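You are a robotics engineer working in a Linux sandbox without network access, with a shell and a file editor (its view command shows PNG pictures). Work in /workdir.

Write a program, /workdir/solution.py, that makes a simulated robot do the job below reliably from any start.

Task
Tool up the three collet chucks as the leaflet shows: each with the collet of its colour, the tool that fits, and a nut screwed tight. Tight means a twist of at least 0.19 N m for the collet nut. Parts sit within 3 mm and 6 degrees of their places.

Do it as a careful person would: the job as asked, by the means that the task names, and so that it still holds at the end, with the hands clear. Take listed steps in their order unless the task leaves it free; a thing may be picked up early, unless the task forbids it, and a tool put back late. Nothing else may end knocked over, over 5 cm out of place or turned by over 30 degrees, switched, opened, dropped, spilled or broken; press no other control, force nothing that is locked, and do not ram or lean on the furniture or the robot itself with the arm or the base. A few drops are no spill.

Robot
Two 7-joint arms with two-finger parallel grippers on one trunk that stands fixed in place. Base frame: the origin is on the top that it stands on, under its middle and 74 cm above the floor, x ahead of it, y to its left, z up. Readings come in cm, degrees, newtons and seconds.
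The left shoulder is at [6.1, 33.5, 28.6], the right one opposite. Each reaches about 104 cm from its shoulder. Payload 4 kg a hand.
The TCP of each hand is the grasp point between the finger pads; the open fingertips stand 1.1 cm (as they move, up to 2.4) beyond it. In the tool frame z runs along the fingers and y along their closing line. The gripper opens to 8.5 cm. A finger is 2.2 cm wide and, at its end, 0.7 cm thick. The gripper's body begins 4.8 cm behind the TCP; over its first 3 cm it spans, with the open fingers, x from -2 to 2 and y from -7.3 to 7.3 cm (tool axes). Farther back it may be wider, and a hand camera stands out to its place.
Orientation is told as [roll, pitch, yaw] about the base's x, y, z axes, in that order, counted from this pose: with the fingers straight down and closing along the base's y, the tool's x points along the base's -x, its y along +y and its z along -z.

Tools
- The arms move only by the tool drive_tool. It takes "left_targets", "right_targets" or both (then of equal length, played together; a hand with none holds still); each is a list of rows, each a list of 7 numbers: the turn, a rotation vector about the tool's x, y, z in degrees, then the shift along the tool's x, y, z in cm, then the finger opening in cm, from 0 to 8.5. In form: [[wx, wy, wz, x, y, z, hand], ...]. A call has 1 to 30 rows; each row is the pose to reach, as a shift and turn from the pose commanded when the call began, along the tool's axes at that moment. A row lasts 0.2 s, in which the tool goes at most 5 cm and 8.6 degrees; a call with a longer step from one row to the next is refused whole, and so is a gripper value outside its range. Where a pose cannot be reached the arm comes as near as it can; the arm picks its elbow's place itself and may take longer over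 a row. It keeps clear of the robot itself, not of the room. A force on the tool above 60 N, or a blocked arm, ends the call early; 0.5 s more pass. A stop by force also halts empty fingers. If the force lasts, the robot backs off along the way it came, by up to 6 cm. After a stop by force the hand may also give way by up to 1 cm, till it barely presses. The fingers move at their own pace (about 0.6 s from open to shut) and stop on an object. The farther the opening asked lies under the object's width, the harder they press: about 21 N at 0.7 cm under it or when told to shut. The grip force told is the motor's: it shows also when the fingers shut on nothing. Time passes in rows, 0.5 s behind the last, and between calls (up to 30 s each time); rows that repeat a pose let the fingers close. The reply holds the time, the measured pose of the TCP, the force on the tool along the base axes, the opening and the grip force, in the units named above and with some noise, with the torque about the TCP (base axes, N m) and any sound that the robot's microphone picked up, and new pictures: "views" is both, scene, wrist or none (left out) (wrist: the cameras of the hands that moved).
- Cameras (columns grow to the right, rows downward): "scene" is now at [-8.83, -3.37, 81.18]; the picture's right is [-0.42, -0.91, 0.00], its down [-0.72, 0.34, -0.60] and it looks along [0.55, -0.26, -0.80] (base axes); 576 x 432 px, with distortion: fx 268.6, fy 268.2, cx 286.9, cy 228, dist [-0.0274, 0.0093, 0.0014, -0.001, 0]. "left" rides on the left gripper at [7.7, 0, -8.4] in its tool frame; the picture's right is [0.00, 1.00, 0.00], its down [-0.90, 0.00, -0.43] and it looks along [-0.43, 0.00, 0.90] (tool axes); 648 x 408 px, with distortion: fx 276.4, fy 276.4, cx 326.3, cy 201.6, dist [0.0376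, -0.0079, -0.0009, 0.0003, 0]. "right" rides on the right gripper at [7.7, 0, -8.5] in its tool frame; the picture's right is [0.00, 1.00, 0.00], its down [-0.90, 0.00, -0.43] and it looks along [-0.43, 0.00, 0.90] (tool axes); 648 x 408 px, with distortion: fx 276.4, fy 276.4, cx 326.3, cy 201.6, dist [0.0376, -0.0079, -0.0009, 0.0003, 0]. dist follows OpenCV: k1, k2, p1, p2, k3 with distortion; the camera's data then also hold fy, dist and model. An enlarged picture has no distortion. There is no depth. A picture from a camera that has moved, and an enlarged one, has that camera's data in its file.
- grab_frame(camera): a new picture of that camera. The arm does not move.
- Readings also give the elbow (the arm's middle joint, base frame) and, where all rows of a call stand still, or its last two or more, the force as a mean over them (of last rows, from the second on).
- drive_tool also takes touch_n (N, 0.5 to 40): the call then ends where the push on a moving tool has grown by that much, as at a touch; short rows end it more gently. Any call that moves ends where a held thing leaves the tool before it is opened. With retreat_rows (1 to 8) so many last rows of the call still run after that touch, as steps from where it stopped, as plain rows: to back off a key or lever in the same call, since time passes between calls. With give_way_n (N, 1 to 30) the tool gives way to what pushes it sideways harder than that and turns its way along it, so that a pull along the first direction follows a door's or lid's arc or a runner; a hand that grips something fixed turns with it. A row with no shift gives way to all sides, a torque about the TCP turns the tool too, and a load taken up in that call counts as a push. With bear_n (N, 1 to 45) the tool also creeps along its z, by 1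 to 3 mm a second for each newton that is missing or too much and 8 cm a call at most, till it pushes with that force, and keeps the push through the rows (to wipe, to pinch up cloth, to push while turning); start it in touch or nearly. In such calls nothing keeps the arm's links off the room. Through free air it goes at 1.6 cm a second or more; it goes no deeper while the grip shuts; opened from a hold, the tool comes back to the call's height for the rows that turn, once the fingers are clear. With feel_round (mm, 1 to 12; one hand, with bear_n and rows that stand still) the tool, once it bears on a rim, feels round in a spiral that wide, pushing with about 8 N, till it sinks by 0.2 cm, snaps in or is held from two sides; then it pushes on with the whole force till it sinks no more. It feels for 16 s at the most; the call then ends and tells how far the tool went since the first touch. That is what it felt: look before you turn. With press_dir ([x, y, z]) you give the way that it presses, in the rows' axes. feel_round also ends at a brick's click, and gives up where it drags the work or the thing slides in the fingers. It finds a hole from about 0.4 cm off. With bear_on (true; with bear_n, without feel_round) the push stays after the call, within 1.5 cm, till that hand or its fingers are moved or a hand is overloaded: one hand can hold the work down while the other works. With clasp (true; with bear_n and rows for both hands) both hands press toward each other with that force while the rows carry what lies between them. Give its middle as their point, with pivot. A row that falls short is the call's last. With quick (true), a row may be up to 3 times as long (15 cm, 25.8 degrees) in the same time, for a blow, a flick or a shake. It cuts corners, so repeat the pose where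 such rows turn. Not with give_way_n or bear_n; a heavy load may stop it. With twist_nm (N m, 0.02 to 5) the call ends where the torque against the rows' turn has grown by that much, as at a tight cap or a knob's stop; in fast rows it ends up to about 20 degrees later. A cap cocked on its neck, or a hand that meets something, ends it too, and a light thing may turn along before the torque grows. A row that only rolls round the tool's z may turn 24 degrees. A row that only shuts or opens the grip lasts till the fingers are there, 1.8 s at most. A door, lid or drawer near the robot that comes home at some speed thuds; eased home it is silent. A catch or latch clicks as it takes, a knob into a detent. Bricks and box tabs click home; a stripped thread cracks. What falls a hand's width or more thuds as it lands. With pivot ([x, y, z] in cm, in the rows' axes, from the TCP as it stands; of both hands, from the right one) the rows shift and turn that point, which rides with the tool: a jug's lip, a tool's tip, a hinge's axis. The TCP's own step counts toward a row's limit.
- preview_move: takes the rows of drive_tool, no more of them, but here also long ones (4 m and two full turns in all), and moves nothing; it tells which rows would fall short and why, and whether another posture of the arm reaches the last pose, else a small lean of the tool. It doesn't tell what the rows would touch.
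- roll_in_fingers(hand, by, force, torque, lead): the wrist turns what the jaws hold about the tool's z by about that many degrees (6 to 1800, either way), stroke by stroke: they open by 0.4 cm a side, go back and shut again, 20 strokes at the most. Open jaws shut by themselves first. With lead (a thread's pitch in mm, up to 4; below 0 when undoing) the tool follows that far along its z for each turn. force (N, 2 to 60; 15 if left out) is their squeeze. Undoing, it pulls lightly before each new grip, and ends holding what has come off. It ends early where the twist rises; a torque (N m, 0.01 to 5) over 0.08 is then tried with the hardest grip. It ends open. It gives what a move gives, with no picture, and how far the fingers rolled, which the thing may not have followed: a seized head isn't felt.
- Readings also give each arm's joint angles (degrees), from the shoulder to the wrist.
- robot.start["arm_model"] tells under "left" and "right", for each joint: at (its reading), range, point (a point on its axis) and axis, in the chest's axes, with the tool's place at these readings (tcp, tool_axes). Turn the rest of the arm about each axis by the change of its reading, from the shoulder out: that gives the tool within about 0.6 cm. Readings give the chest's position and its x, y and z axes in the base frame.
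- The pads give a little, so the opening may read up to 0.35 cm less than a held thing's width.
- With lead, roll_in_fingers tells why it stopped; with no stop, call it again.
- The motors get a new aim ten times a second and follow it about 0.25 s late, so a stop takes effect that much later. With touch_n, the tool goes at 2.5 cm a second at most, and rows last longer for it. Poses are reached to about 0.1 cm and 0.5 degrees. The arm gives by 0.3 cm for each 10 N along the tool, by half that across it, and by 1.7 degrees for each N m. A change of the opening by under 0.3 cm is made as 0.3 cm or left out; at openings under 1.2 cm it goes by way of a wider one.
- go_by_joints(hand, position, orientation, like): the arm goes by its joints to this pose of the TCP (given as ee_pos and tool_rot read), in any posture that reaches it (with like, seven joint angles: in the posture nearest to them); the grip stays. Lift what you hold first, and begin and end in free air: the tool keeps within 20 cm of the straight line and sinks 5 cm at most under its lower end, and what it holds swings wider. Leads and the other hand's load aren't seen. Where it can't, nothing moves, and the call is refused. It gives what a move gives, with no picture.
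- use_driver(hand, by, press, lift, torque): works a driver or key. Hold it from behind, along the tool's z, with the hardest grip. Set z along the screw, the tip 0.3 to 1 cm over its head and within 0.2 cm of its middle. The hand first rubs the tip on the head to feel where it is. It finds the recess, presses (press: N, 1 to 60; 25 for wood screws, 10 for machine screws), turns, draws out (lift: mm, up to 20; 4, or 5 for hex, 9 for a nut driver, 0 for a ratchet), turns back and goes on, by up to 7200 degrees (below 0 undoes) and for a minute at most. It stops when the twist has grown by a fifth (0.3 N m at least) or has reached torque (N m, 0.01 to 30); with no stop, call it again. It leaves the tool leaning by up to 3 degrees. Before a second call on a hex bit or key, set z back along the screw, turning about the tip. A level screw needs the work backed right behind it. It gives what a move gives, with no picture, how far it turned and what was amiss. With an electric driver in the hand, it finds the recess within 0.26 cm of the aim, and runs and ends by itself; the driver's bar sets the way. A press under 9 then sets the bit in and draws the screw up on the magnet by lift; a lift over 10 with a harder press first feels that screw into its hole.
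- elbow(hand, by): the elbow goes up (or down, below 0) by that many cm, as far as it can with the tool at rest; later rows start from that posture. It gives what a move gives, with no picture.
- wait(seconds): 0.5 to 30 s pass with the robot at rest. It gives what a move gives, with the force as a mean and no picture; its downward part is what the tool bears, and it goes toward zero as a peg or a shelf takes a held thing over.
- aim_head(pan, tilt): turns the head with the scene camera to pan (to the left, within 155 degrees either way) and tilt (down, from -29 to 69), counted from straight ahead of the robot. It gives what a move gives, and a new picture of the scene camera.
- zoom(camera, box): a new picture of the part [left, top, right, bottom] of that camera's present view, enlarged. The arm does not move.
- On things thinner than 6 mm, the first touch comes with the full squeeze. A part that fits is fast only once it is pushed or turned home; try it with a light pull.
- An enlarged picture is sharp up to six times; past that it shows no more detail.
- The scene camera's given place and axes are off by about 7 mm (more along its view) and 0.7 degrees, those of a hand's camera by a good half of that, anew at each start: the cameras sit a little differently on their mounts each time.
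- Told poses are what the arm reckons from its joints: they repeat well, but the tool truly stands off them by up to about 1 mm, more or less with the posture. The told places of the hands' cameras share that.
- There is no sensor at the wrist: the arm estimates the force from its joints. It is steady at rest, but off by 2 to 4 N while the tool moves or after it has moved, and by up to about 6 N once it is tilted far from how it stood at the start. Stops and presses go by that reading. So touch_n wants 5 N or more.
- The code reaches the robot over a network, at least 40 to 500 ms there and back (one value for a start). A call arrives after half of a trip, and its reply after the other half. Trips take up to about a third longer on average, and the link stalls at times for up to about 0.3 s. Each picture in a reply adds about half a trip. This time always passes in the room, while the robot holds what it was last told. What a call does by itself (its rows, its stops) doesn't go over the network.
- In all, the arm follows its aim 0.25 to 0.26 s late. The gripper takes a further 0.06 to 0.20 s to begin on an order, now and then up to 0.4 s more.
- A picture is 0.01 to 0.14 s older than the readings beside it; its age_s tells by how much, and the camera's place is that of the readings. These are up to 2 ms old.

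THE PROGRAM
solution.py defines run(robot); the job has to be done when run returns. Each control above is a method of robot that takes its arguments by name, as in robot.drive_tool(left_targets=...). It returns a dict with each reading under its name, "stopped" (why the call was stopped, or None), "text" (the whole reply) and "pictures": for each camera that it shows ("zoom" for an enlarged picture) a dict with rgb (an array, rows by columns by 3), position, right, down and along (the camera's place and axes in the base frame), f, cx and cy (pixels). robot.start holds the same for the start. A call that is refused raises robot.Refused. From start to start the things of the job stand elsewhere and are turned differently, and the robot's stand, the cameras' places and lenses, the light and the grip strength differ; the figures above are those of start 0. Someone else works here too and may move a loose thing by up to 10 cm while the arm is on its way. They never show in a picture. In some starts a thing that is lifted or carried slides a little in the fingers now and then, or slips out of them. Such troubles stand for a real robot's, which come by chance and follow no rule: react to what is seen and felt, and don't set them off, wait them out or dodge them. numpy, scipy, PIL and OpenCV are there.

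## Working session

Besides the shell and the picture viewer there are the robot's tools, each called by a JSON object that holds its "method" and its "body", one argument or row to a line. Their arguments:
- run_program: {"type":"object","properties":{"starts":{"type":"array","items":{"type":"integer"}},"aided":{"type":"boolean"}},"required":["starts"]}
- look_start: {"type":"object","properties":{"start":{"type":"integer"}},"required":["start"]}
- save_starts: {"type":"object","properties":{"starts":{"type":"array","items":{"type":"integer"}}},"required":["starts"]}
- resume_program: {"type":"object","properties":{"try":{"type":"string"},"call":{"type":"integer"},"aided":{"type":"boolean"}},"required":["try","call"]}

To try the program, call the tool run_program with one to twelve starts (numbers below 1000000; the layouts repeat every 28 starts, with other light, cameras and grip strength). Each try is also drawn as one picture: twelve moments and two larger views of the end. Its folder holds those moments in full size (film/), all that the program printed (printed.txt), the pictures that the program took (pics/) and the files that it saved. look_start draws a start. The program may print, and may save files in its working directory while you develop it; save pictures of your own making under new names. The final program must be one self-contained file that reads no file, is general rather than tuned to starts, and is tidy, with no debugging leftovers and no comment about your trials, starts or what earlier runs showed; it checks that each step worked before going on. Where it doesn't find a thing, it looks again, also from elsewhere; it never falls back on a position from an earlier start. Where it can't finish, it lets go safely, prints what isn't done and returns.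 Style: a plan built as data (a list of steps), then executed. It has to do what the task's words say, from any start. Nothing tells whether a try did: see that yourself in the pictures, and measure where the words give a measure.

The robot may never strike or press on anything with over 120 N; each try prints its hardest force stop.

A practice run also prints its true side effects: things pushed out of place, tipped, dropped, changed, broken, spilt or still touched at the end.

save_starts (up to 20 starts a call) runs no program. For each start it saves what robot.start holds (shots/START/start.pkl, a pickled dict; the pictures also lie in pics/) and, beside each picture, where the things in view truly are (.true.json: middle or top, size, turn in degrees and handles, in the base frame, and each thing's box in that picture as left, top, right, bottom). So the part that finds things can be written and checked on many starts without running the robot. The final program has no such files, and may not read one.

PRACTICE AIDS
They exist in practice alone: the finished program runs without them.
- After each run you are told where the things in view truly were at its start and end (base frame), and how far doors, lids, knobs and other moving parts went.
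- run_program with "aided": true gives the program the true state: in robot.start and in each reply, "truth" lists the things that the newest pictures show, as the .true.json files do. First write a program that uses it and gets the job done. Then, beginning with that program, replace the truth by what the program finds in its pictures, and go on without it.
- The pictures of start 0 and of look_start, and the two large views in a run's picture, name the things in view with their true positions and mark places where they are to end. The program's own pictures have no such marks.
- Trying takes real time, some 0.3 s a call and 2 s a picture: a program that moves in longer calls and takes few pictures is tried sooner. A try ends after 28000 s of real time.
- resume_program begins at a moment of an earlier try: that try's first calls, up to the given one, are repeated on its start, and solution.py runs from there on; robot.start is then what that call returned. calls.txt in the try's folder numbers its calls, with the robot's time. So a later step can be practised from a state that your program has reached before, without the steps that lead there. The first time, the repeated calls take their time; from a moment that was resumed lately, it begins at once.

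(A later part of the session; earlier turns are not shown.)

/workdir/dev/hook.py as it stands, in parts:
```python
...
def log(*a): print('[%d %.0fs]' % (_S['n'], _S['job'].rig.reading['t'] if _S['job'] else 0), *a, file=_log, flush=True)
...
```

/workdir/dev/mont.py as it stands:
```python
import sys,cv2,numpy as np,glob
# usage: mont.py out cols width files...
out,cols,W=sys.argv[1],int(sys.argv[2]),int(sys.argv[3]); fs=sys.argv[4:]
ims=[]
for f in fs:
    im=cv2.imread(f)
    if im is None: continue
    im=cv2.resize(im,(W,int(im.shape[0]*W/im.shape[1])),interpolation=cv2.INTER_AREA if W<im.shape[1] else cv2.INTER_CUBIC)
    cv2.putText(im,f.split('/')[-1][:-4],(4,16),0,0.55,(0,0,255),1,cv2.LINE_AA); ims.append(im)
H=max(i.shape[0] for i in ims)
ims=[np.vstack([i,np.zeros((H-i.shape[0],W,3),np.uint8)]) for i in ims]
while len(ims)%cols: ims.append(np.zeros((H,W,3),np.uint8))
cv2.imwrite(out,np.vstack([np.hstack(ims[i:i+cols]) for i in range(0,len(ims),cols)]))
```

```bash
cd /workdir; cat > dev/v.sh <<'E'
#!/bin/bash
# v.sh run from to [all]
awk -v a=$2 -v b=$3 '{n=substr($1,2)+0} n>=a && n<=b' runs/$1/log.txt | grep -v -E "INHAND|  GL |CHUCK" | ( [ -z "$4" ] && grep -v ']    ' || cat ) | sed -E 's/ T \S+ q / q /; s/ +/ /g; s/\[ /[/g; s/ \]/]/g' | cut -c1-${W:-170}
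E
chmod +x dev/v.sh; n=$(grep -m1 'slipped' runs/014_start13/log.txt | cut -d' ' -f1 | tr -d '['); echo $n; dev/v.sh 014_start13 $((n-1)) $((n+32)); echo; dev/v.sh 014_start15 90 125
```

```text
147
[147 281s] PRINT put the edge finder into the red chuck: the edge finder slipped out of the fingers
[149 285s] INSPECT scene red None sure 0.19
[150 285s] INSPECT scene green None sure 0.20
[151 285s] INSPECT scene yellow None sure 0.00
[161 285s] SCAN scene ['nut [30.78 14.52 1.] sl0.0 ERR [-0.12 0.02 0.] tilt 0', 'edge finder [56.25 43.86 3.9] sl0.0 ERR [1.05 0.86 -1.4] tilt 0'] missing [] cpu 0.8
[161 285s] SURVEY [('nut', [4.6, -15.2, 1.0], 0), ('nut', [21.2, -1.2, 1.0], 0), ('nut', [30.8, 14.5, 1.0], 0), ('edge finder', [56.2, 43.9, 3.9], 0)] missing []
[161 285s] PLAN edge finder [56.25 43.86 3.9] sl0.0 ERR [1.05 0.86 -1.4] tilt 0 left cost 1.5 tilt 0 cpu 0.5
[163 295s] AT cost 1.5 cpu 0.0
[164 295s] LOOK True edge finder [55.13 43.69 3.9] sl0.0 ERR [-0.07 0.69 -1.4] tilt 0 sure 0.46
[167 302s] GRIP False edge finder [55.13 43.69 3.9] sl0.0 ERR [-0.07 0.69 -1.4] tilt 0 sure 0.13 None
[168 306s] PLAN edge finder [55.13 43.69 3.9] sl0.0 ERR [-0.07 0.69 -1.4] tilt 0 left cost 0.8 tilt 0 cpu 0.5
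[169 307s] AT cost 0.8 cpu 0.0
[178 307s] SCAN left ['nut [21.23 -1.24 1.] sl0.0 ERR [-0.17 0.16 0.] tilt 0', 'nut [30.78 14.52 1.] sl0.0 ERR [-0.12 0.02 0.] tilt 0'] missing ['edge finder'] cpu 3.2
[178 307s] LOOK False edge finder [55.13 43.69 3.9] sl0.0 ERR [-0.07 0.69 -1.4] tilt 0 sure 0.30

[91 223s] SCAN right ['edge finder [23.32 41.51 0.54] sl84.0 ERR [0.32 1.01 -3.36] tilt 0', 'deburring brush [26.94 33.08 0.54] sl82.8 ERR [3.94 3.58 -3.36] tilt 0'] miss
[91 223s] LOOK False grinding point [26.49 38.81 0.54] sl82.4 ERR [3.49 3.81 -3.36] tilt 0 sure 0.32
[94 231s] INSPECT scene red None sure 0.00
[95 231s] INSPECT scene green None sure 0.00
[96 231s] INSPECT scene yellow None sure 0.00
[103 231s] SCAN scene ['edge finder [23.32 41.51 0.54] sl84.0 ERR [0.32 1.01 -3.36] tilt 0', 'deburring brush [26.94 33.08 0.54] sl82.8 ERR [3.94 3.58 -3.36] tilt 0'] mis
[103 231s] SURVEY [('nut', [22.7, -14.7, 1.0], 0), ('nut', [10.8, -8.3, 1.0], 0), ('nut', [16.2, -41.2, 1.0], 0), ('edge finder', [23.3, 41.5, 0.5], 84), ('deburring brus
[105 245s] AT cost 0.4 cpu 0.0
[107 245s] SCAN left ['edge finder [23.32 41.51 0.54] sl84.0 ERR [0.32 1.01 -3.36] tilt 0', 'deburring brush [26.94 33.08 0.54] sl82.8 ERR [3.94 3.58 -3.36] tilt 0'] miss
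[109 254s] AT cost 1.1 cpu 0.1
[110 254s] SCAN left ['edge finder [23.32 41.51 0.54] sl84.0 ERR [0.32 1.01 -3.36] tilt 0', 'deburring brush [26.94 33.08 0.54] sl82.8 ERR [3.94 3.58 -3.36] tilt 0'] miss
[113 266s] AT cost 0.7 cpu 0.1
[115 266s] SCAN left ['edge finder [23.32 41.51 0.54] sl84.0 ERR [0.32 1.01 -3.36] tilt 0', 'deburring brush [26.94 33.08 0.54] sl82.8 ERR [3.94 3.58 -3.36] tilt 0'] miss
[117 280s] AT cost 1.8 cpu 4.4
[118 280s] SCAN left ['edge finder [23.32 41.51 0.54] sl84.0 ERR [0.32 1.01 -3.36] tilt 0', 'deburring brush [26.94 33.08 0.54] sl82.8 ERR [3.94 3.58 -3.36] tilt 0'] miss
[124 297s] AT cost 0.4 cpu 0.1
[125 297s] SCAN right ['edge finder [23.32 41.51 0.54] sl84.0 ERR [0.32 1.01 -3.36] tilt 0', 'deburring brush [26.94 33.08 0.54] sl82.8 ERR [3.94 3.58 -3.36] tilt 0'] mis
```

```bash
cd /workdir; dev/v.sh 014_start25 143 175 all | cut -c1-150; grep -m3 -E 'SURVEY|SCAN' runs/014_start15/log.txt | cut -c1-500; ls runs/014_start15/pics | head -40 | grep png | tr '\n' ' '; ls runs/014_start15/o* | head -14 | tr '\n' ' '
```

```text
[143 274s] go_by r [32.56, 10.13, 20.28] [-0.1, -0.1, 165.1] w 2.96 F [0.1, -0.5, 1.2] q [58 32 -1 83 0 65 -73] 
[143 274s] AT cost 3.1 cpu 0.0
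[144 274s] LOOK True edge finder [32.66 10.12 9.31] sl0.1 ERR [0.16 0.02 -0.79] tilt 0 sure 0.47
[145 275s] drive r [32.74, 10.1, 20.01] [0.3, 0.0, 165.1] w 2.96 F [0.3, -0.4, 1.6] q [58 32 -1 83 1 65 -73] 
[146 280s] drive r [32.71, 10.15, 13.01] [0.4, -0.3, 164.8] w 2.96 F [-0.4, -0.3, 1.9] q [58 37 -1 88 0 55 -74] 
[148 282s] drive r [32.73, 10.13, 13.11] [0.4, -0.3, 164.8] w 1.41 F [-0.3, -2.2, 3.3] q [58 37 -1 88 0 55 -74] 
[148 282s] GRIP True edge finder [32.66 10.12 9.31] sl0.1 ERR [0.16 0.02 -0.79] tilt 0 sure 0.33 [-0.02 0. 7.3]
[149 285s] drive r [32.67, 10.11, 19.99] [0.4, -0.3, 164.8] w 1.41 F [0.4, -1.5, -1.0] q [58 32 -1 83 0 66 -74] 
[150 286s] go_by r [32.74, 10.01, 20.47] [-0.1, -0.5, 164.8] w 1.41 F [0.1, -1.2, -0.7] q [57 32 -1 83 0 66 -73] 
[150 286s] AT cost 0.9 cpu 0.0
[151 286s] HELD edge finder [32.64 10.12 16.68] sl0.3 ERR [0.14 0.02 -0.82] tilt 0 in hand [-0.06 -0.09 7.29] [-0.01 0. -1.] sure 0.68
[152 289s] drive r [32.73, 10.0, 18.47] [-0.1, -0.4, 164.8] w 1.41 F [0.4, -2.3, 1.9] q [57 33 -1 85 0 62 -73] 
[153 289s] HELD edge finder [32.57 10.15 15.11] sl4.9 ERR [0.07 0.15 -0.39] tilt 0 in hand [0.15 -0.08 6.85] [-0.09 -0.01 -1.] sure 0.90
[154 290s] drive r [33.04, 9.86, 18.07] [-0.2, -5.2, 164.8] w 1.41 F [0.9, -1.4, 1.2] q [53 34 -3 83 -4 64 -69] 
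[155 290s] HELD edge finder [32.63 10.07 14.75] sl0.2 ERR [0.03 0.07 -0.35] tilt 5 in hand [0.18 -0.06 6.83] [-0.09 -0.01 -1.] sure 0.97
[156 297s] drive r [33.01, 9.84, 13.43] [-0.2, -5.2, 164.9] w 1.41 F [-0.1, -0.4, 1.3] q [53 37 -3 87 -4 57 -68] 
[157 298s] drive r [33.02, 9.84, 13.43] [-0.2, -5.2, 164.9] w 2.96 F [-0.1, -0.5, 1.8] q [53 37 -3 87 -4 57 -68] 
[158 301s] drive r [33.06, 9.83, 18.43] [-0.2, -5.2, 164.9] w 2.96 F [-0.1, -2.2, -0.3] q [53 34 -3 83 -4 65 -69] 
[159 301s] INSPECT right red edge finder [32.62 10.04 9.8] sl0.4 ERR [0.22 0.04 -0.3] tilt 0 sure 0.63
[159 301s] STEP 10 set a nut on the yellow chuck
[159 301s] PLAN nut [10.78 10. 1.] sl0.0 ERR [0.18 0.1 0.] tilt 0 right cost 2.2 tilt 0 cpu 1.1
[160 304s] drive r [33.05, 9.82, 18.42] [-0.2, -5.2, 164.9] w 5.77 F [-0.1, -2.1, -0.3] q [53 34 -3 83 -4 65 -69] 
[161 306s] go_by r [10.77, 9.99, 9.64] [0.1, -0.2, -149.8] w 5.77 F [1.4, -0.4, 1.7] q [83 32 -1 106 0 42 -54] 
[161 306s] AT cost 2.2 cpu 0.0
[162 306s] LOOK True nut [10.74 10. 1.] sl0.0 ERR [0.14 0.1 0.] tilt 0 sure 0.82
[163 308s] drive r [10.78, 10.04, 9.61] [-0.1, 0.2, -150.3] w 5.77 F [1.0, -0.1, 0.6] q [83 32 0 106 1 41 -54] 
[164 312s] drive r [10.74, 9.98, 2.67] [0.0, 0.2, -149.8] w 5.77 F [0.0, -2.4, 2.0] q [83 40 0 109 1 30 -54] 
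[166 314s] drive r [10.74, 9.98, 2.63] [0.0, 0.2, -149.8] w 4.14 F [-0.1, -2.2, 0.0] q [83 40 0 109 1 30 -54] 
[166 314s] GRIP True nut [10.74 10. 1.] sl0.0 ERR [0.14 0.2 0.] tilt 0 sure 0.67 [-0.03 -0. 2.63]
[167 318s] drive r [10.74, 9.99, 9.67] [0.0, 0.2, -149.8] w 4.14 F [-0.8, -1.2, -2.1] q [83 32 -1 106 1 41 -54] 
[168 320s] go_by r [10.68, 9.97, 20.62] [0.0, 0.2, -149.9] w 4.14 F [0.0, -1.4, -0.9] q [83 22 -1 98 1 60 -54] 
[169 322s] go_by r [51.7, 9.94, 18.69] [0.2, 0.2, 164.9] w 4.14 F [-1.4, -0.7, 0.3] q [44 49 1 52 -1 78 -58] 
[169 322s] AT cost 1.6 cpu 0.1
[170 322s] HELD nut [51.69 10.05 17.1] sl0.3 ERR [0.19 0.05 0.] tilt 0 in hand [-0.05 -0.11 2.59] [-0. 0. -1.] sure 0.76
[171 325s] drive r [51.64, 9.95, 16.79] [0.2, 0.2, 165.0] w 4.14 F [-0.2, -1.1, 1.2] q [44 50 1 54 -1 76 -58] 
[172 325s] HELD nut [51.67 10.02 15.23] sl0.5 ERR [0.17 0.02 0.03] tilt 0 in hand [0.01 -0.08 2.56] [-0. 0. -1.] sure 0.83
[173 332s] drive r [51.65, 9.99, 11.85] [0.2, 0.2, 165.0] w 4.11 F [-0.3, 0.1, 2.5] q [44 53 1 58 -1 69 -58] 
[174 333s] drive r [51.65, 9.98, 11.84] [0.2, 0.2, 165.0] w 5.81 F [-0.4, -0.2, 2.7] q [44 53 1 58 -1 69 -58] 
[175 336s] drive r [51.66, 9.98, 16.81] [0.2, 0.2, 165.0] w 5.81 F [-0.2, -1.7, -0.1] q [44 50 1 54 -1 76 -58] 
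[33 67s] SCAN scene [] missing [] cpu 13.1
[33 67s] SURVEY [('green collet', [31.8, 44.7, 1.7], 0), ('red collet', [32.0, 36.4, 1.7], 0), ('yellow collet', [31.0, 13.1, 1.7], 0), ('nut', [22.7, -14.7, 1.0], 0), ('nut', [10.8, -8.3, 1.0], 0), ('nut', [16.2, -41.2, 1.0], 0), ('edge finder', [23.3, 41.5, 0.5], 84), ('grinding point', [26.5, 38.8, 0.5], 82), ('deburring brush', [26.9, 33.1, 0.5], 83)] missing []
[91 223s] SCAN right ['edge finder [23.32 41.51  0.54] sl84.0 ERR [ 0.32  1.01 -3.36] tilt 0', 'deburring brush [26.94 33.08  0.54] sl82.8 ERR [ 3.94  3.58 -3.36] tilt 0'] missing ['grinding point'] cpu 0.3
000_left.png 000_right.png 000_scene.png 004_scene.png 005_zoom.png 008_left.png 011_left.png 013_left.png 016_left.png 022_right.png 024_right.png 028_right.png 031_right.png 034_zoom.png 035_zoom.png 036_zoom.png 037_zoom.png 038_zoom.png 039_zoom.png 040_zoom.png runs/014_start15/o036_look.jpg runs/014_start15/o040_grip.jpg runs/014_start15/o044_held.jpg runs/014_start15/o046_held.jpg runs/014_start15/o050_insp.jpg runs/014_start15/o055_look.jpg runs/014_start15/o059_grip.jpg runs/014_start15/o062_held.jpg runs/014_start15/o064_held.jpg runs/014_start15/o068_insp.jpg runs/014_start15/o070_look.jpg runs/014_start15/o074_grip.jpg runs/014_start15/o077_held.jpg runs/014_start15/o079_held.jpg 
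```

```bash
cd /workdir; ls runs/014_start15/o08* runs/014_start15/o09* runs/014_start25/o14*; python3 dev/mont.py /tmp/m.png 3 520 runs/014_start15/pics/004_scene.png runs/014_start15/pics/034_zoom.png runs/014_start15/o091_look.jpg runs/014_start25/o14[0-4]_*.jpg runs/014_start13/o164_look.jpg runs/014_start13/o167_grip.jpg $(ls runs/014_start20/o*look.jpg | awk -F'/o' '$2+0>230' | head -2)
```

```text
runs/014_start15/o083_insp.jpg
runs/014_start15/o091_look.jpg
runs/014_start15/o094_insp.jpg
runs/014_start15/o095_insp.jpg
runs/014_start15/o096_insp.jpg
runs/014_start25/o141_insp.jpg
runs/014_start25/o144_look.jpg
runs/014_start25/o148_grip.jpg
```

View /tmp/m.png

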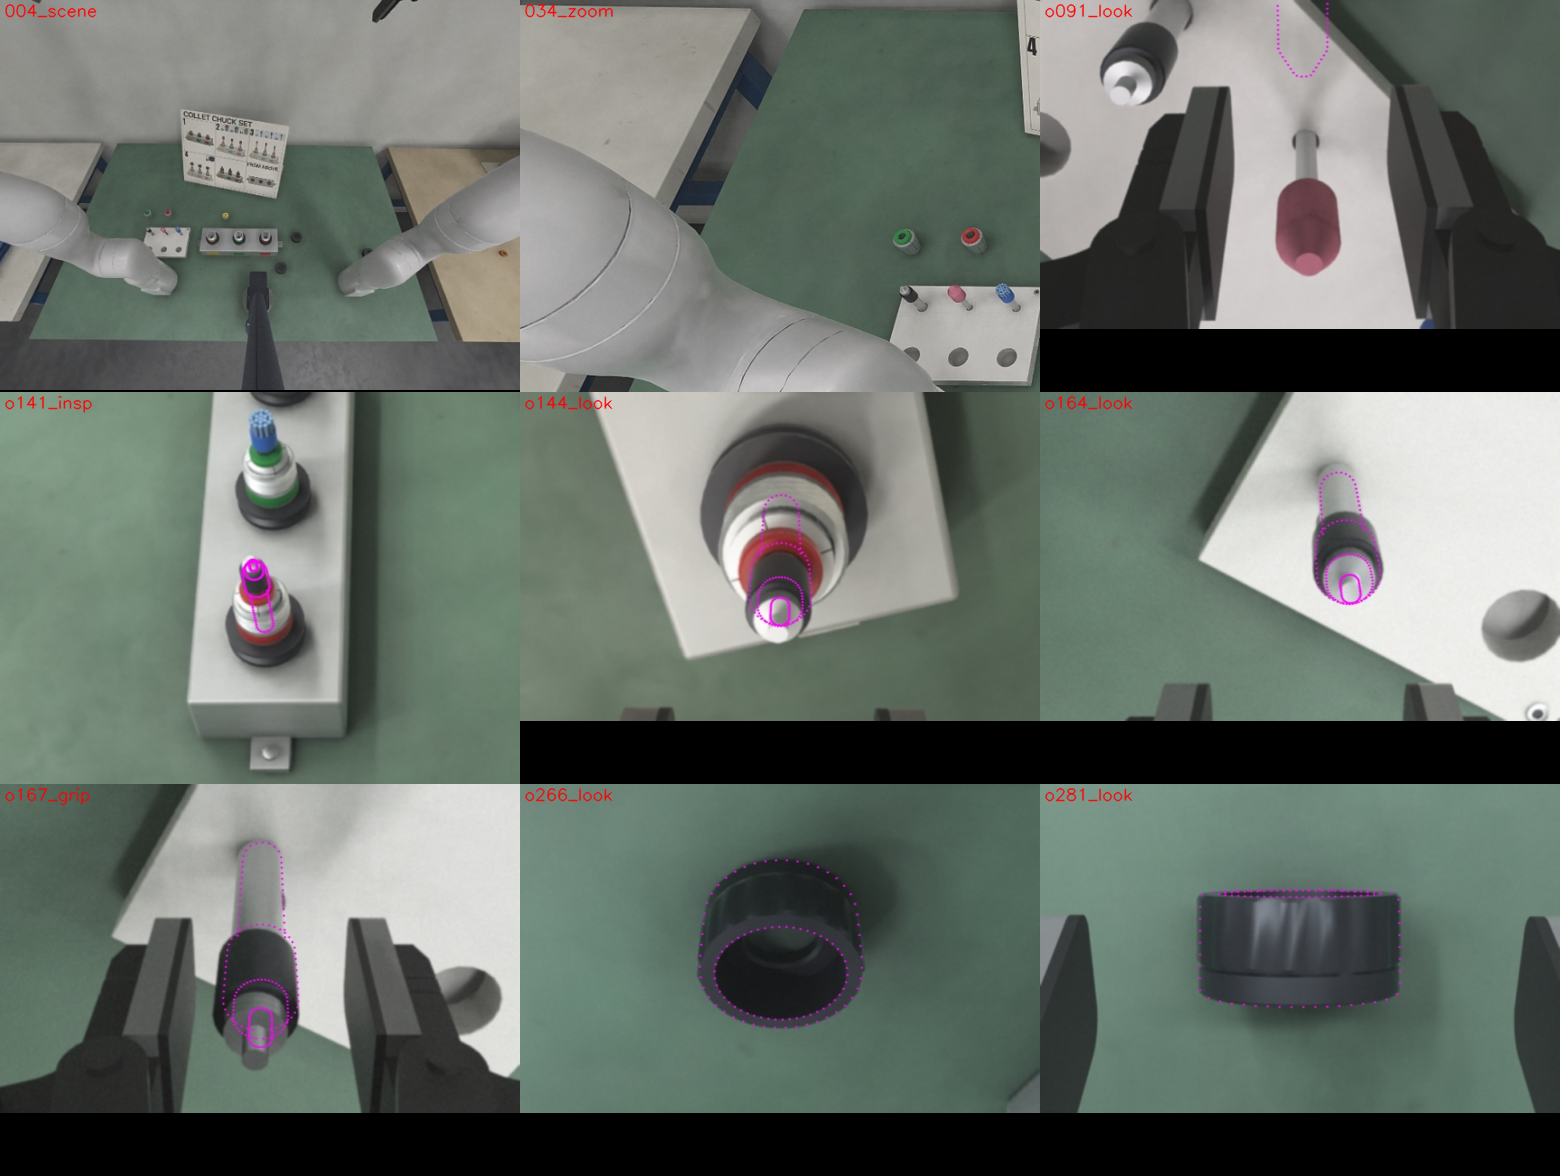

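```bash
cd /workdir && wc -l src/* && cat src/00_head* src/10_parts*
```

```text
  171 src/00_head.py
   95 src/10_parts.py
  247 src/20_vision.py
  209 src/30_world.py
  362 src/40_arm.py
  562 src/50_job.py
   45 src/60_plan.py
 1691 total
"""Tool up three collet chucks: collets, then tools, then nuts screwed tight.

Lengths are in cm and angles in radians unless a name says degrees; places are in the base frame.
The head camera maps the bench, the hand cameras are calibrated on the chucks and measure every
part before it is taken, while it is held and after it is placed.
"""
from collections import namedtuple
from dataclasses import dataclass, field
from functools import cached_property
from itertools import permutations, product

import cv2
import numpy as np
from scipy import ndimage
from scipy.optimize import least_squares
from scipy.sparse.csgraph import dijkstra
from scipy.spatial import ConvexHull
from scipy.spatial.transform import Rotation


class Trouble(Exception):
    """A step did not go as it should; the text tells what was seen or felt."""


class Slipped(Trouble):
    """A held part has left the fingers."""


# ---------------------------------------------------------------------------------- geometry

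AHEAD, LEFT, UP = np.eye(3)
FINGERS_DOWN = np.diag([-1.0, 1.0, -1.0])
DEG = np.pi / 180


def norm(v):
    return np.linalg.norm(v, axis=-1)


def unit(v):
    return v / np.maximum(norm(v), 1e-9)[..., None]


def inverse(rot):
    return np.swapaxes(rot, -1, -2)


def apply(rot, v):
    return (rot @ np.asarray(v, float)[..., None])[..., 0]


def turn(vector):
    """Rotation matrices of rotation vectors."""
    vector = np.asarray(vector, float)
    return Rotation.from_rotvec(vector.reshape(-1, 3)).as_matrix().reshape(vector.shape[:-1] + (3, 3))


def turn_about(axis, angle):
    return turn(np.asarray(angle, float)[..., None] * axis)


def turn_vector(rot):
    return Rotation.from_matrix(rot.reshape(-1, 3, 3)).as_rotvec().reshape(rot.shape[:-2] + (3,))


def turn_between(a, b):
    """The smallest rotation that takes direction a to direction b."""
    across = np.cross(a, b)
    return turn_about(unit(across) if norm(across) > 1e-6 else LEFT, np.arctan2(norm(across), a @ b))


def slant(axis):
    """Angle between an axis and the vertical."""
    return np.arccos(np.clip(axis[..., 2], -1, 1))


def heading(direction):
    return np.arctan2(direction[1], direction[0])


def ramp(value, low, high):
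    return np.clip((value - low) / (high - low), 0, 1)


def hand_rotation(yaw, tilt):
    """Hand axes with a level closing line; a positive tilt lowers the camera's side."""
    return turn_about(UP, yaw) @ turn_about(LEFT, -np.asarray(tilt, float)) @ FINGERS_DOWN


def grid(*ranges):
    return np.stack(np.meshgrid(*ranges, indexing="ij"), -1).reshape(-1, len(ranges)).astype(float)


def rings(*circles, count=64):
    """Points on circles about the z axis, each given as (radius, height)."""
    angle = np.linspace(0, 2 * np.pi, count, endpoint=False)
    return np.vstack([np.stack([r * np.cos(angle), r * np.sin(angle), 0 * angle + z], -1) for r, z in circles])


def box_corners(size):
    return grid([-0.5, 0.5], [-0.5, 0.5], [0, 1]) * size


@dataclass
class Pose:
    place: np.ndarray
    rot: np.ndarray = field(default_factory=lambda: np.eye(3))

    @property
    def axis(self):
        return self.rot[..., 2]

    def to_world(self, points):
        return self.place + np.asarray(points, float) @ self.rot.T

    def to_local(self, points):
        return (points - self.place) @ self.rot

    def then(self, inner):
        return Pose(self.place + apply(self.rot, inner.place), self.rot @ inner.rot)

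    def undone(self):
        return Pose(-apply(inverse(self.rot), self.place), inverse(self.rot))

    def shifted(self, by):
        return Pose(self.place + by, self.rot)

    def __getitem__(self, index):
        return Pose(self.place[index], self.rot[index])


def upright(x, y, z=0.0, yaw=0.0):
    return Pose(np.array([x, y, z], float), turn_about(UP, yaw))


def hull(points, grown=0.0):
    """The planes that bound the convex hull of points, moved outward by grown."""
    return np.unique(ConvexHull(points).equations.round(5), axis=0) - [0, 0, 0, grown]


def hull_of_spheres(spheres):
    directions = unit(np.delete(grid([-1, 0, 1], [-1, 0, 1], [-1, 0, 1]), 13, 0))
    along = unit(spheres[-1, :3] - spheres[0, :3])
    normals = directions @ turn_between(UP, along).T
    return np.c_[normals, -np.max(spheres[:, :3] @ normals.T + spheres[:, 3:], 0)]


class Solids:
    """Convex bodies, each given by its bounding planes."""

    def __init__(self, hulls):
        self.planes = np.vstack(hulls).astype(np.float32)
        self.first = np.cumsum([0] + [len(planes) for planes in hulls[:-1]])

    def _heights(self, points):
        return np.asarray(points, np.float32) @ self.planes[:, :3].T + self.planes[:, 3]

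    def distances(self, points):
        """From each point to each body; never more than the true distance."""
        return np.maximum.reduceat(self._heights(points), self.first, -1)

    def hide(self, eye, points):
        """Whether a body stands between the eye and each point."""
        at_eye = self._heights(eye)
        fall = at_eye - self._heights(points) - 0.1
        share = at_eye / np.where(np.abs(fall) < 1e-6, 1e-6, fall)
        enter = np.maximum.reduceat(np.where(fall > -1e-6, share, 0), self.first, -1)
        leave = np.minimum.reduceat(np.where(fall > -1e-6, 1, share), self.first, -1)
        return np.any(np.maximum(enter, 0) < np.minimum(leave, 1), -1)


# ------------------------------------------------------------------------------- the parts

# An outline is the edge of the convex hull of its points. The cue names the picture in which the
# inside is brighter than the outside. Where the thing's own body hides it, it is not looked for.
Outline = namedtuple("Outline", "points cue body", defaults=(None,))


def outlines_of(*pieces):
    """The outlines of a body of revolution; each piece is a cue and then pairs of radius and height."""
    body = Solids([hull(rings(*profile, count=16)) for _, *profile in pieces if len(profile) > 1])
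    return [Outline(rings(*profile), cue, body) for cue, *profile in pieces]


FLANGE_TOP = 6.77
RIM_HEIGHT = 9.4
CAP_HEIGHT = 10.6
THREAD_LEAD_MM = 1.5

BLOCK_SIZE = np.array([28.0, 8.6, 5.0])
STAND_SIZE = np.array([17.0, 11.0, 1.8])
STAND_HOLE_FLOOR = 0.4
LEAFLET_WIDTH, LEAFLET_DEPTH, LEAFLET_HEIGHT, LEAFLET_LEAN = 42.0, 19.3, 26.5, 15.0
LEAFLET_SHAPE = np.array([[x, y, z] for x in (-LEAFLET_WIDTH / 2, LEAFLET_WIDTH / 2) for y, z in (
    (0, 0), (0, 0.5), (LEAFLET_LEAN - 0.2, LEAFLET_HEIGHT), (LEAFLET_LEAN + 0.2, LEAFLET_HEIGHT), (LEAFLET_DEPTH, 0))])

# A chuck's place is the middle of the top of its dark flange.
CHUCK_ROW = grid([-9.5, 0, 9.5], [0], [FLANGE_TOP])
NOSE_PROFILE = ((1.62, 0), (1.62, RIM_HEIGHT - FLANGE_TOP))
FLANGE_PROFILE = ((2.19, 0), (2.29, -0.17), (2.29, -1.5), (2.25, BLOCK_SIZE[2] - FLANGE_TOP))
FLANGE = outlines_of(("dark", *FLANGE_PROFILE), ("any", *NOSE_PROFILE))[0]
BAND = rings((1.62, 0.38))


@dataclass(frozen=True, eq=False)
class Kind:
    """A body of revolution; heights count from its foot."""
    name: str
    mark: str           # the colour by which it is found ...
    mark_height: float  # ... and where that is
    outlines: list      # the first is that of the coloured piece
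    stands: bool        # whether it can stand on its ends
    lying: float        # slant of its axis when it lies on its side
    grip_height: float
    grip_width: float
    bite: float         # how far the fingertips reach past the grip height
    rest: float         # height of its foot when it has been set into a chuck
    floor: float        # what the fingertips stay above when they put it there
    play: float         # how far off the chuck's axis it may go in

    @cached_property
    def profile(self):
        points = np.vstack([outline.points for outline in self.outlines])
        return np.unique(np.c_[norm(points[:, :2]), points[:, 2]].round(2), axis=0)

    @property
    def radius(self):
        return self.profile[:, 0].max()

    @property
    def length(self):
        return self.profile[:, 1].max()


def collet(colour):
    outlines = outlines_of((colour, (0.964, 2.8), (0.964, 3.18), (0.82, 3.4)),
                           ("any", (0.89, 0), (1.255, 2.55), (1.255, 2.74), (0.964, 2.8)))
    return Kind(f"{colour} collet", colour, 3.1, outlines, stands=True, lying=82 * DEG,
                grip_height=2.6, grip_width=2.5, bite=0.8, rest=7.2, floor=RIM_HEIGHT, play=0.15)


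def tool(name, mark, shank_radius, head, *nose):
    shank = ("any", (shank_radius - 0.04, 0), (shank_radius, 0.04), (shank_radius, 4.5))
    radius = max(head[1:])[0]
    return Kind(name, mark, 5.4, outlines_of(head, shank, *nose), stands=False,
                lying=np.pi / 2 - (radius - shank_radius) / 4.6,
                grip_height=5.25, grip_width=2 * radius, bite=0.7, rest=6.6, floor=CAP_HEIGHT, play=0.05)


# A nut is set on the start of the thread, and goes down to NUT_SEAT when it is screwed on.
NUT = Kind("nut", "dark", 1.0, outlines_of(("dark", (2.0, 0), (2.03, 0.25), (2.03, 1.91), (1.96, 2.0)),
                                           ("any", (1.12, 2.0)), ("any", (1.65, 0))), stands=True, lying=90 * DEG,
           grip_height=1.0, grip_width=4.15, bite=0.6, rest=9.2, floor=FLANGE_TOP, play=0.08)
NUT_SEAT = 8.6

# What the leaflet shows: by the colour of the chuck, its collet and the tool whose shank fits that.
COLLETS = {colour: collet(colour) for colour in ("yellow", "green", "red")}
TOOLS = {
    "yellow": tool("grinding point", "pink", 0.29, ("pink", (0.67, 4.5), (0.73, 4.62), (0.73, 6.2), (0.25, 6.97))),
    "green": tool("deburring brush", "blue", 0.39, ("blue", (0.45, 4.35), (0.73, 4.63), (0.73, 6.0), (0.65, 6.95))),
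    "red": tool("edge finder", "dark", 0.49, ("black", (0.62, 4.4), (0.68, 4.43), (0.68, 5.96), (0.62, 6.0)),
                ("any", (0.48, 6.0), (0.48, 6.44)), ("any", (0.195, 6.44), (0.195, 7.0))),
}
KINDS = [*COLLETS.values(), *TOOLS.values(), NUT]
```

```bash
cd /workdir && cat src/20_vision*
```

```text
# ---------------------------------------------------------------------------------- vision

def told_pose(picture):
    axes = np.array([picture["right"], picture["down"], picture["along"]], float).T
    return Pose(np.array(picture["position"], float), Rotation.from_matrix(axes).as_matrix())


class Camera:
    """A pinhole at its told pose, which is corrected by the error of its mount as far as that is known."""

    def __init__(self, picture, told, mount_error):
        self.focal = np.array([picture["f"], picture.get("fy", picture["f"])], float)
        self.centre = np.array([picture["cx"], picture["cy"]], float)
        self.size = np.array(picture["rgb"].shape[1::-1])
        self.told = told
        self.correct(mount_error)

    def correct(self, mount_error):
        self.pose = self.told.then(Pose(mount_error[:3], turn(mount_error[3:])))

    def project(self, points):
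        local = self.pose.to_local(points)
        return self.centre + self.focal * local[..., :2] / np.maximum(local[..., 2:], 0.5)

    def shows(self, pixels, border=0):
        return np.all((pixels >= border) & (pixels <= self.size - 1 - border), -1)

    def pixels_per_cm(self, points):
        return self.focal[0] / np.maximum(norm(points - self.pose.place), 1.0)

    def at_height(self, point, z):
        """Where the line of sight through a point has that height."""
        sight = point - self.pose.place
        return point + sight * (z - point[2]) / min(sight[2], -1e-3)


class View(Camera):
    """One picture, without distortion."""

    def __init__(self, picture, mount_error):
        super().__init__(picture, told_pose(picture), mount_error)
        rgb = np.ascontiguousarray(picture["rgb"])
        if picture.get("dist") is not None:
            lens = np.diag([*self.focal, 1.0])
            lens[:2, 2] = self.centre
            maps = cv2.initUndistortRectifyMap(lens, np.array(picture["dist"], float), None, lens,
                                               rgb.shape[1::-1], cv2.CV_32FC1)
            rgb = cv2.remap(rgb, *maps, cv2.INTER_LINEAR, borderMode=cv2.BORDER_REPLICATE)
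        self.rgb = cv2.GaussianBlur(rgb.astype(np.float32), (0, 0), 1.0)
        self.layers = {}

    def layer(self, name):
        if name not in self.layers:
            make = self._membership if name.startswith("is ") else self._cue
            self.layers[name] = np.asarray(make(name), np.float32)
        return self.layers[name]

    def _cue(self, name):
        """A picture that steps by about one at the edge of a thing."""
        r, g, b = np.moveaxis(self.rgb, -1, 0)
        return {"yellow": lambda: (np.minimum(r, g) - b) / 70,
                "green": lambda: (g - r) / 45,
                "red": lambda: (r - g) / 70,
                "pink": lambda: (r - g) / 55,
                "blue": lambda: (b - r) / 55,
                "dark": lambda: (r + b - 2.5 * g) / 40,
                "black": lambda: -np.maximum(r, g) / 50,
                "plain": lambda: (r + b - 2 * g) / 25,
                "any": lambda: self.rgb / 45}[name]()

    def _membership(self, name):
        """From zero to one, how well each pixel fits a colour."""
        r, g, b = np.moveaxis(self.rgb, -1, 0)
        over_red, over_blue = np.log((g + 6) / (r + 6)), np.log((g + 6) / (b + 6))
        green, cool = over_red + over_blue, over_red - over_blue
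        tinted = ramp(np.abs(cool), 0.35, 0.5)
        bench = ramp(green, 0.13, 0.21) * ramp(green, 0.7, 0.55) * (1 - tinted)
        light = g / (np.median(g[bench > 0.5]) if np.mean(bench > 0.5) > 0.03 else 115.0)
        dark = ramp(light, 0.5, 0.38)
        return {"is bench": lambda: bench * (1 - dark),
                "is dark": lambda: (np.maximum(dark, ramp(green, 0.14, 0.06) * ramp(light, 0.85, 0.65))
                                    * (1 - tinted) * ramp(green, 0.7, 0.55) * ramp(green, -0.4, -0.25)),
                "is pale": lambda: ramp(green, 0.2, 0.12) * ramp(np.abs(cool), 0.35, 0.25) * ramp(light, 0.6, 0.9),
                "is yellow": lambda: (ramp(over_blue, 0.35, 0.55) * ramp(over_red, 0.12, 0.04)
                                      * ramp(over_red, -0.55, -0.4)),
                "is green": lambda: ramp(green, 0.48, 0.66) * ramp(over_red, 0.25, 0.35) * ramp(over_blue, 0.12, 0.2),
                "is red": lambda: ramp(over_red, -0.25, -0.45) * ramp(over_blue, 0.4, 0.3),
                "is pink": lambda: (ramp(over_red, -0.18, -0.3) * ramp(over_red, -0.9, -0.7)
                                    * ramp(over_blue, 0.12, 0.02)),
                "is blue": lambda: ramp(cool, 0.22, 0.34) * ramp(over_blue, -0.05, -0.13)}[name]()

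    def sample(self, name, pixels):
        """A layer at pixels of any shape: the nearest value for many, interpolated for few."""
        layer = self.layer(name)
        if not 0 < pixels.size < 40000:
            column, row = np.moveaxis(np.clip(np.rint(pixels), 0, self.size - 1).astype(np.int32), -1, 0)
            return layer[row, column]
        values = cv2.remap(layer, pixels.reshape(1, -1, 2).astype(np.float32), None, cv2.INTER_LINEAR,
                           borderMode=cv2.BORDER_REPLICATE)
        return values.reshape(pixels.shape[:-1] + layer.shape[2:])

    def silhouette(self, points):
        """The convex hull of points in the picture: its corners' indices and pixels, its sides' normals."""
        pixels = self.project(points)
        index = cv2.convexHull(pixels.astype(np.float32), returnPoints=False)[:, 0]
        corners = pixels[index]
        side = np.roll(corners, -1, 0) - corners
        normals = unit(np.stack([side[:, 1], -side[:, 0]], -1))
        return index, corners, normals * np.sign(np.sum(normals * (corners - corners.mean(0))))


def trace(view, outline, pose, solids, count=80):
    """Evenly spread visible points of an outline: in its own frame, as pixels, and their normals."""
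    index, corners, normals = view.silhouette(pose.to_world(outline.points))
    length = norm(np.roll(corners, -1, 0) - corners)
    ends = np.cumsum(length)
    along = (np.arange(count) + 0.5) / count * ends[-1]
    side = np.searchsorted(ends, along)
    share = ((ends[side] - along) / length[side])[:, None]
    points = share * outline.points[index][side] + (1 - share) * outline.points[np.roll(index, -1)][side]
    pixels = view.project(pose.to_world(points))
    visible = view.shows(pixels, 3) & ~solids.hide(view.pose.place, pose.to_world(points))
    if outline.body:
        visible &= ~outline.body.hide(pose.to_local(view.pose.place), points)
    return points[visible], pixels[visible], normals[side][visible]


def contrast(view, cue, pixels, normals, gap):
    """How much the cue falls across an edge, from gap pixels inside to gap pixels outside."""
    step = view.sample(cue, pixels - gap * normals) - view.sample(cue, pixels + gap * normals)
    return norm(step) / 1.7 if cue == "any" else step


def find_edges(view, cue, pixels, normals, reach):
    """Along each normal, the offset of the clearest edge within reach, and its strength."""
    offsets = np.linspace(-reach, reach, 25)
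    places = pixels[:, None] + offsets[:, None] * normals[:, None]
    strength = contrast(view, cue, places, normals[:, None], max(1.5, reach / 8))
    rows = np.arange(len(pixels))
    peak = (strength[:, 1:-1] >= strength[:, :-2]) & (strength[:, 1:-1] > strength[:, 2:])
    rank = peak * np.tanh(2 * strength[:, 1:-1]) * (1 - 0.5 * np.abs(offsets[1:-1]) / reach)
    best = 1 + np.argmax(rank, 1)
    before, top, after = (strength[rows, best + k] for k in (-1, 0, 1))
    between = np.clip(0.5 * (before - after) / np.minimum(before - 2 * top + after, -1e-6), -1, 1)
    return offsets[best] + between * (offsets[1] - offsets[0]), np.where(rank.max(1) > 0, top, 0)


def slide(view, outlines, pose, shifts, solids):
    """The score of that one of the shifts which best lays the outlines on edges, and the pose after it."""
    middle = pose.to_world(outlines[0].points.mean(0))
    moves = view.project(middle + shifts) - view.project(middle)
    gap = max(1.5, 0.12 * view.pixels_per_cm(middle))
    score = np.zeros(len(shifts))
    for number, outline in enumerate(outlines):
        _, pixels, normals = trace(view, outline, pose, solids, count=40)
        step = contrast(view, outline.cue, pixels + moves[:, None], normals, gap)
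        score += np.tanh(1.5 * step).sum(1) / max(len(pixels), 16) * (0.4 if number else 1)
    return score.max(), pose.shifted(shifts[np.argmax(score)])


def level_shifts(reach, step=0.12):
    steps = np.arange(-reach, reach + step / 2, step)
    shifts = grid(steps, steps, [0])
    return shifts[norm(shifts) <= reach + step / 2]


def fit(view, outlines, pose, spread, solids, reach=0.25, axes=np.eye(3)):
    """Lay outlines on the picture's edges, which are sought up to reach (cm) away.

    spread tells how far the pose may be off: three shifts along the axes and three turns about them.
    Returns the pose and, for each outline, the share of its visible part that was found.
    """
    spread = np.asarray(spread, float)
    pivot = outlines[0].points.mean(0)
    first, change = pose, np.zeros(6)

    def moved(by):
        shift, spin = (by * spread).reshape(2, 3) @ axes.T
        rot = turn(spin) @ first.rot
        return Pose(first.to_world(pivot) + shift - rot @ pivot, rot)

    for narrowing in (1, 0.6, 0.3, 0, 0):
        window = max(4.0, max(narrowing * reach, 0.1) * view.pixels_per_cm(pose.to_world(pivot)))
        nudged = [moved(change + 1e-3 * step) for step in np.eye(6)]
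        rows = []
        for number, outline in enumerate(outlines):
            points, pixels, normals = trace(view, outline, pose, solids)
            offset, strength = find_edges(view, outline.cue, pixels, normals, window)
            slopes = np.sum(([view.project(p.to_world(points)) for p in nudged] - pixels) * normals, -1).T / 1e-3
            rows.append((slopes * 4 / window, offset * 4 / window, ramp(strength, 0.06, 0.25), 0 * offset + number))
        slopes, gaps, weights, owners = map(np.concatenate, zip(*rows))
        step = np.zeros(6)
        for tolerance in (6, 3, 2, 1.5):
            trust = weights / (1 + ((gaps - slopes @ step) / tolerance) ** 2) ** 2 / 6
            step = np.linalg.solve(slopes.T * trust @ slopes + np.eye(6), slopes.T * trust @ gaps - change)
        change = change + step
        pose = moved(change)
    found = (weights > 0.5) & (np.abs(gaps - slopes @ step) < 1.8)
    return pose, [found[owners == n].sum() / max(np.sum(owners == n), 25) for n in range(len(outlines))]


def match_template(view, template, places, facing=None):
    """The score and level pose at which a template's points best meet the colours that they ask for.

    facing is a point that has to lie in front of it, on the side of its -y.
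    """
    def best_of(places, yaws):
        scores = np.zeros((len(yaws), len(places)))
        for score, rot in zip(scores, turn_about(UP, yaws)):
            for layer, points in template:
                pixels = view.project(places[:, None] + points @ rot.T)
                score += np.mean(view.sample(layer, pixels) * view.shows(pixels), 1) / len(template)
            if facing is not None:
                score *= (facing - places) @ rot[:, 1] < 0
        i, j = np.unravel_index(np.argmax(scores), scores.shape)
        return scores[i, j], places[j], yaws[i]

    _, place, yaw = best_of(places, np.arange(0, 360, 6) * DEG)
    score, place, yaw = best_of(place + level_shifts(2.5, 0.25), yaw + np.arange(-6, 7) * DEG)
    return score, upright(*place, yaw)


def border(size, margin, height, count=7):
    """Points along a rectangle that lies margin outside one of that size."""
    x, y = size[:2] / 2 + margin
    return np.vstack([grid(np.linspace(-x, x, count), [-y, y], [height]), grid([-x, x], [-y / 2, 0, y / 2], [height])])


def leaflet_face(across, up):
    """Points of the leaflet's face, by their shares of its half width and of its height."""
    return grid(across, up) @ [[LEAFLET_WIDTH / 2, 0, 0], [0, LEAFLET_LEAN, LEAFLET_HEIGHT]]


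BLOCK_TEMPLATE = [
    ("is pale", border(BLOCK_SIZE, -0.9, BLOCK_SIZE[2])),
    ("is dark", (CHUCK_ROW[:, None] + rings((2.0, -0.7), count=8)).reshape(-1, 3)),
    ("is bench", border(BLOCK_SIZE, 2.0, BLOCK_SIZE[2] / 2))]
STAND_TEMPLATE = [
    ("is pale", np.vstack([border(STAND_SIZE, -0.9, STAND_SIZE[2]), grid([-3, 3], [-3, 0, 3], [STAND_SIZE[2]])])),
    ("is bench", border(STAND_SIZE, 1.4, STAND_SIZE[2] / 2))]
LEAFLET_TEMPLATE = [
    ("is pale", leaflet_face(np.linspace(-0.94, 0.94, 9), [0.07])),
    ("is pale", leaflet_face([-0.94, 0, 0.94], [0.25, 0.5, 0.75, 0.92])),
    ("is bench", grid(np.linspace(-0.5, 0.5, 9) * LEAFLET_WIDTH, [-1.8], [0])),
    ("is bench", grid([-LEAFLET_WIDTH / 2 - 2, LEAFLET_WIDTH / 2 + 2], [0, 1.5, 3], [0]))]
```

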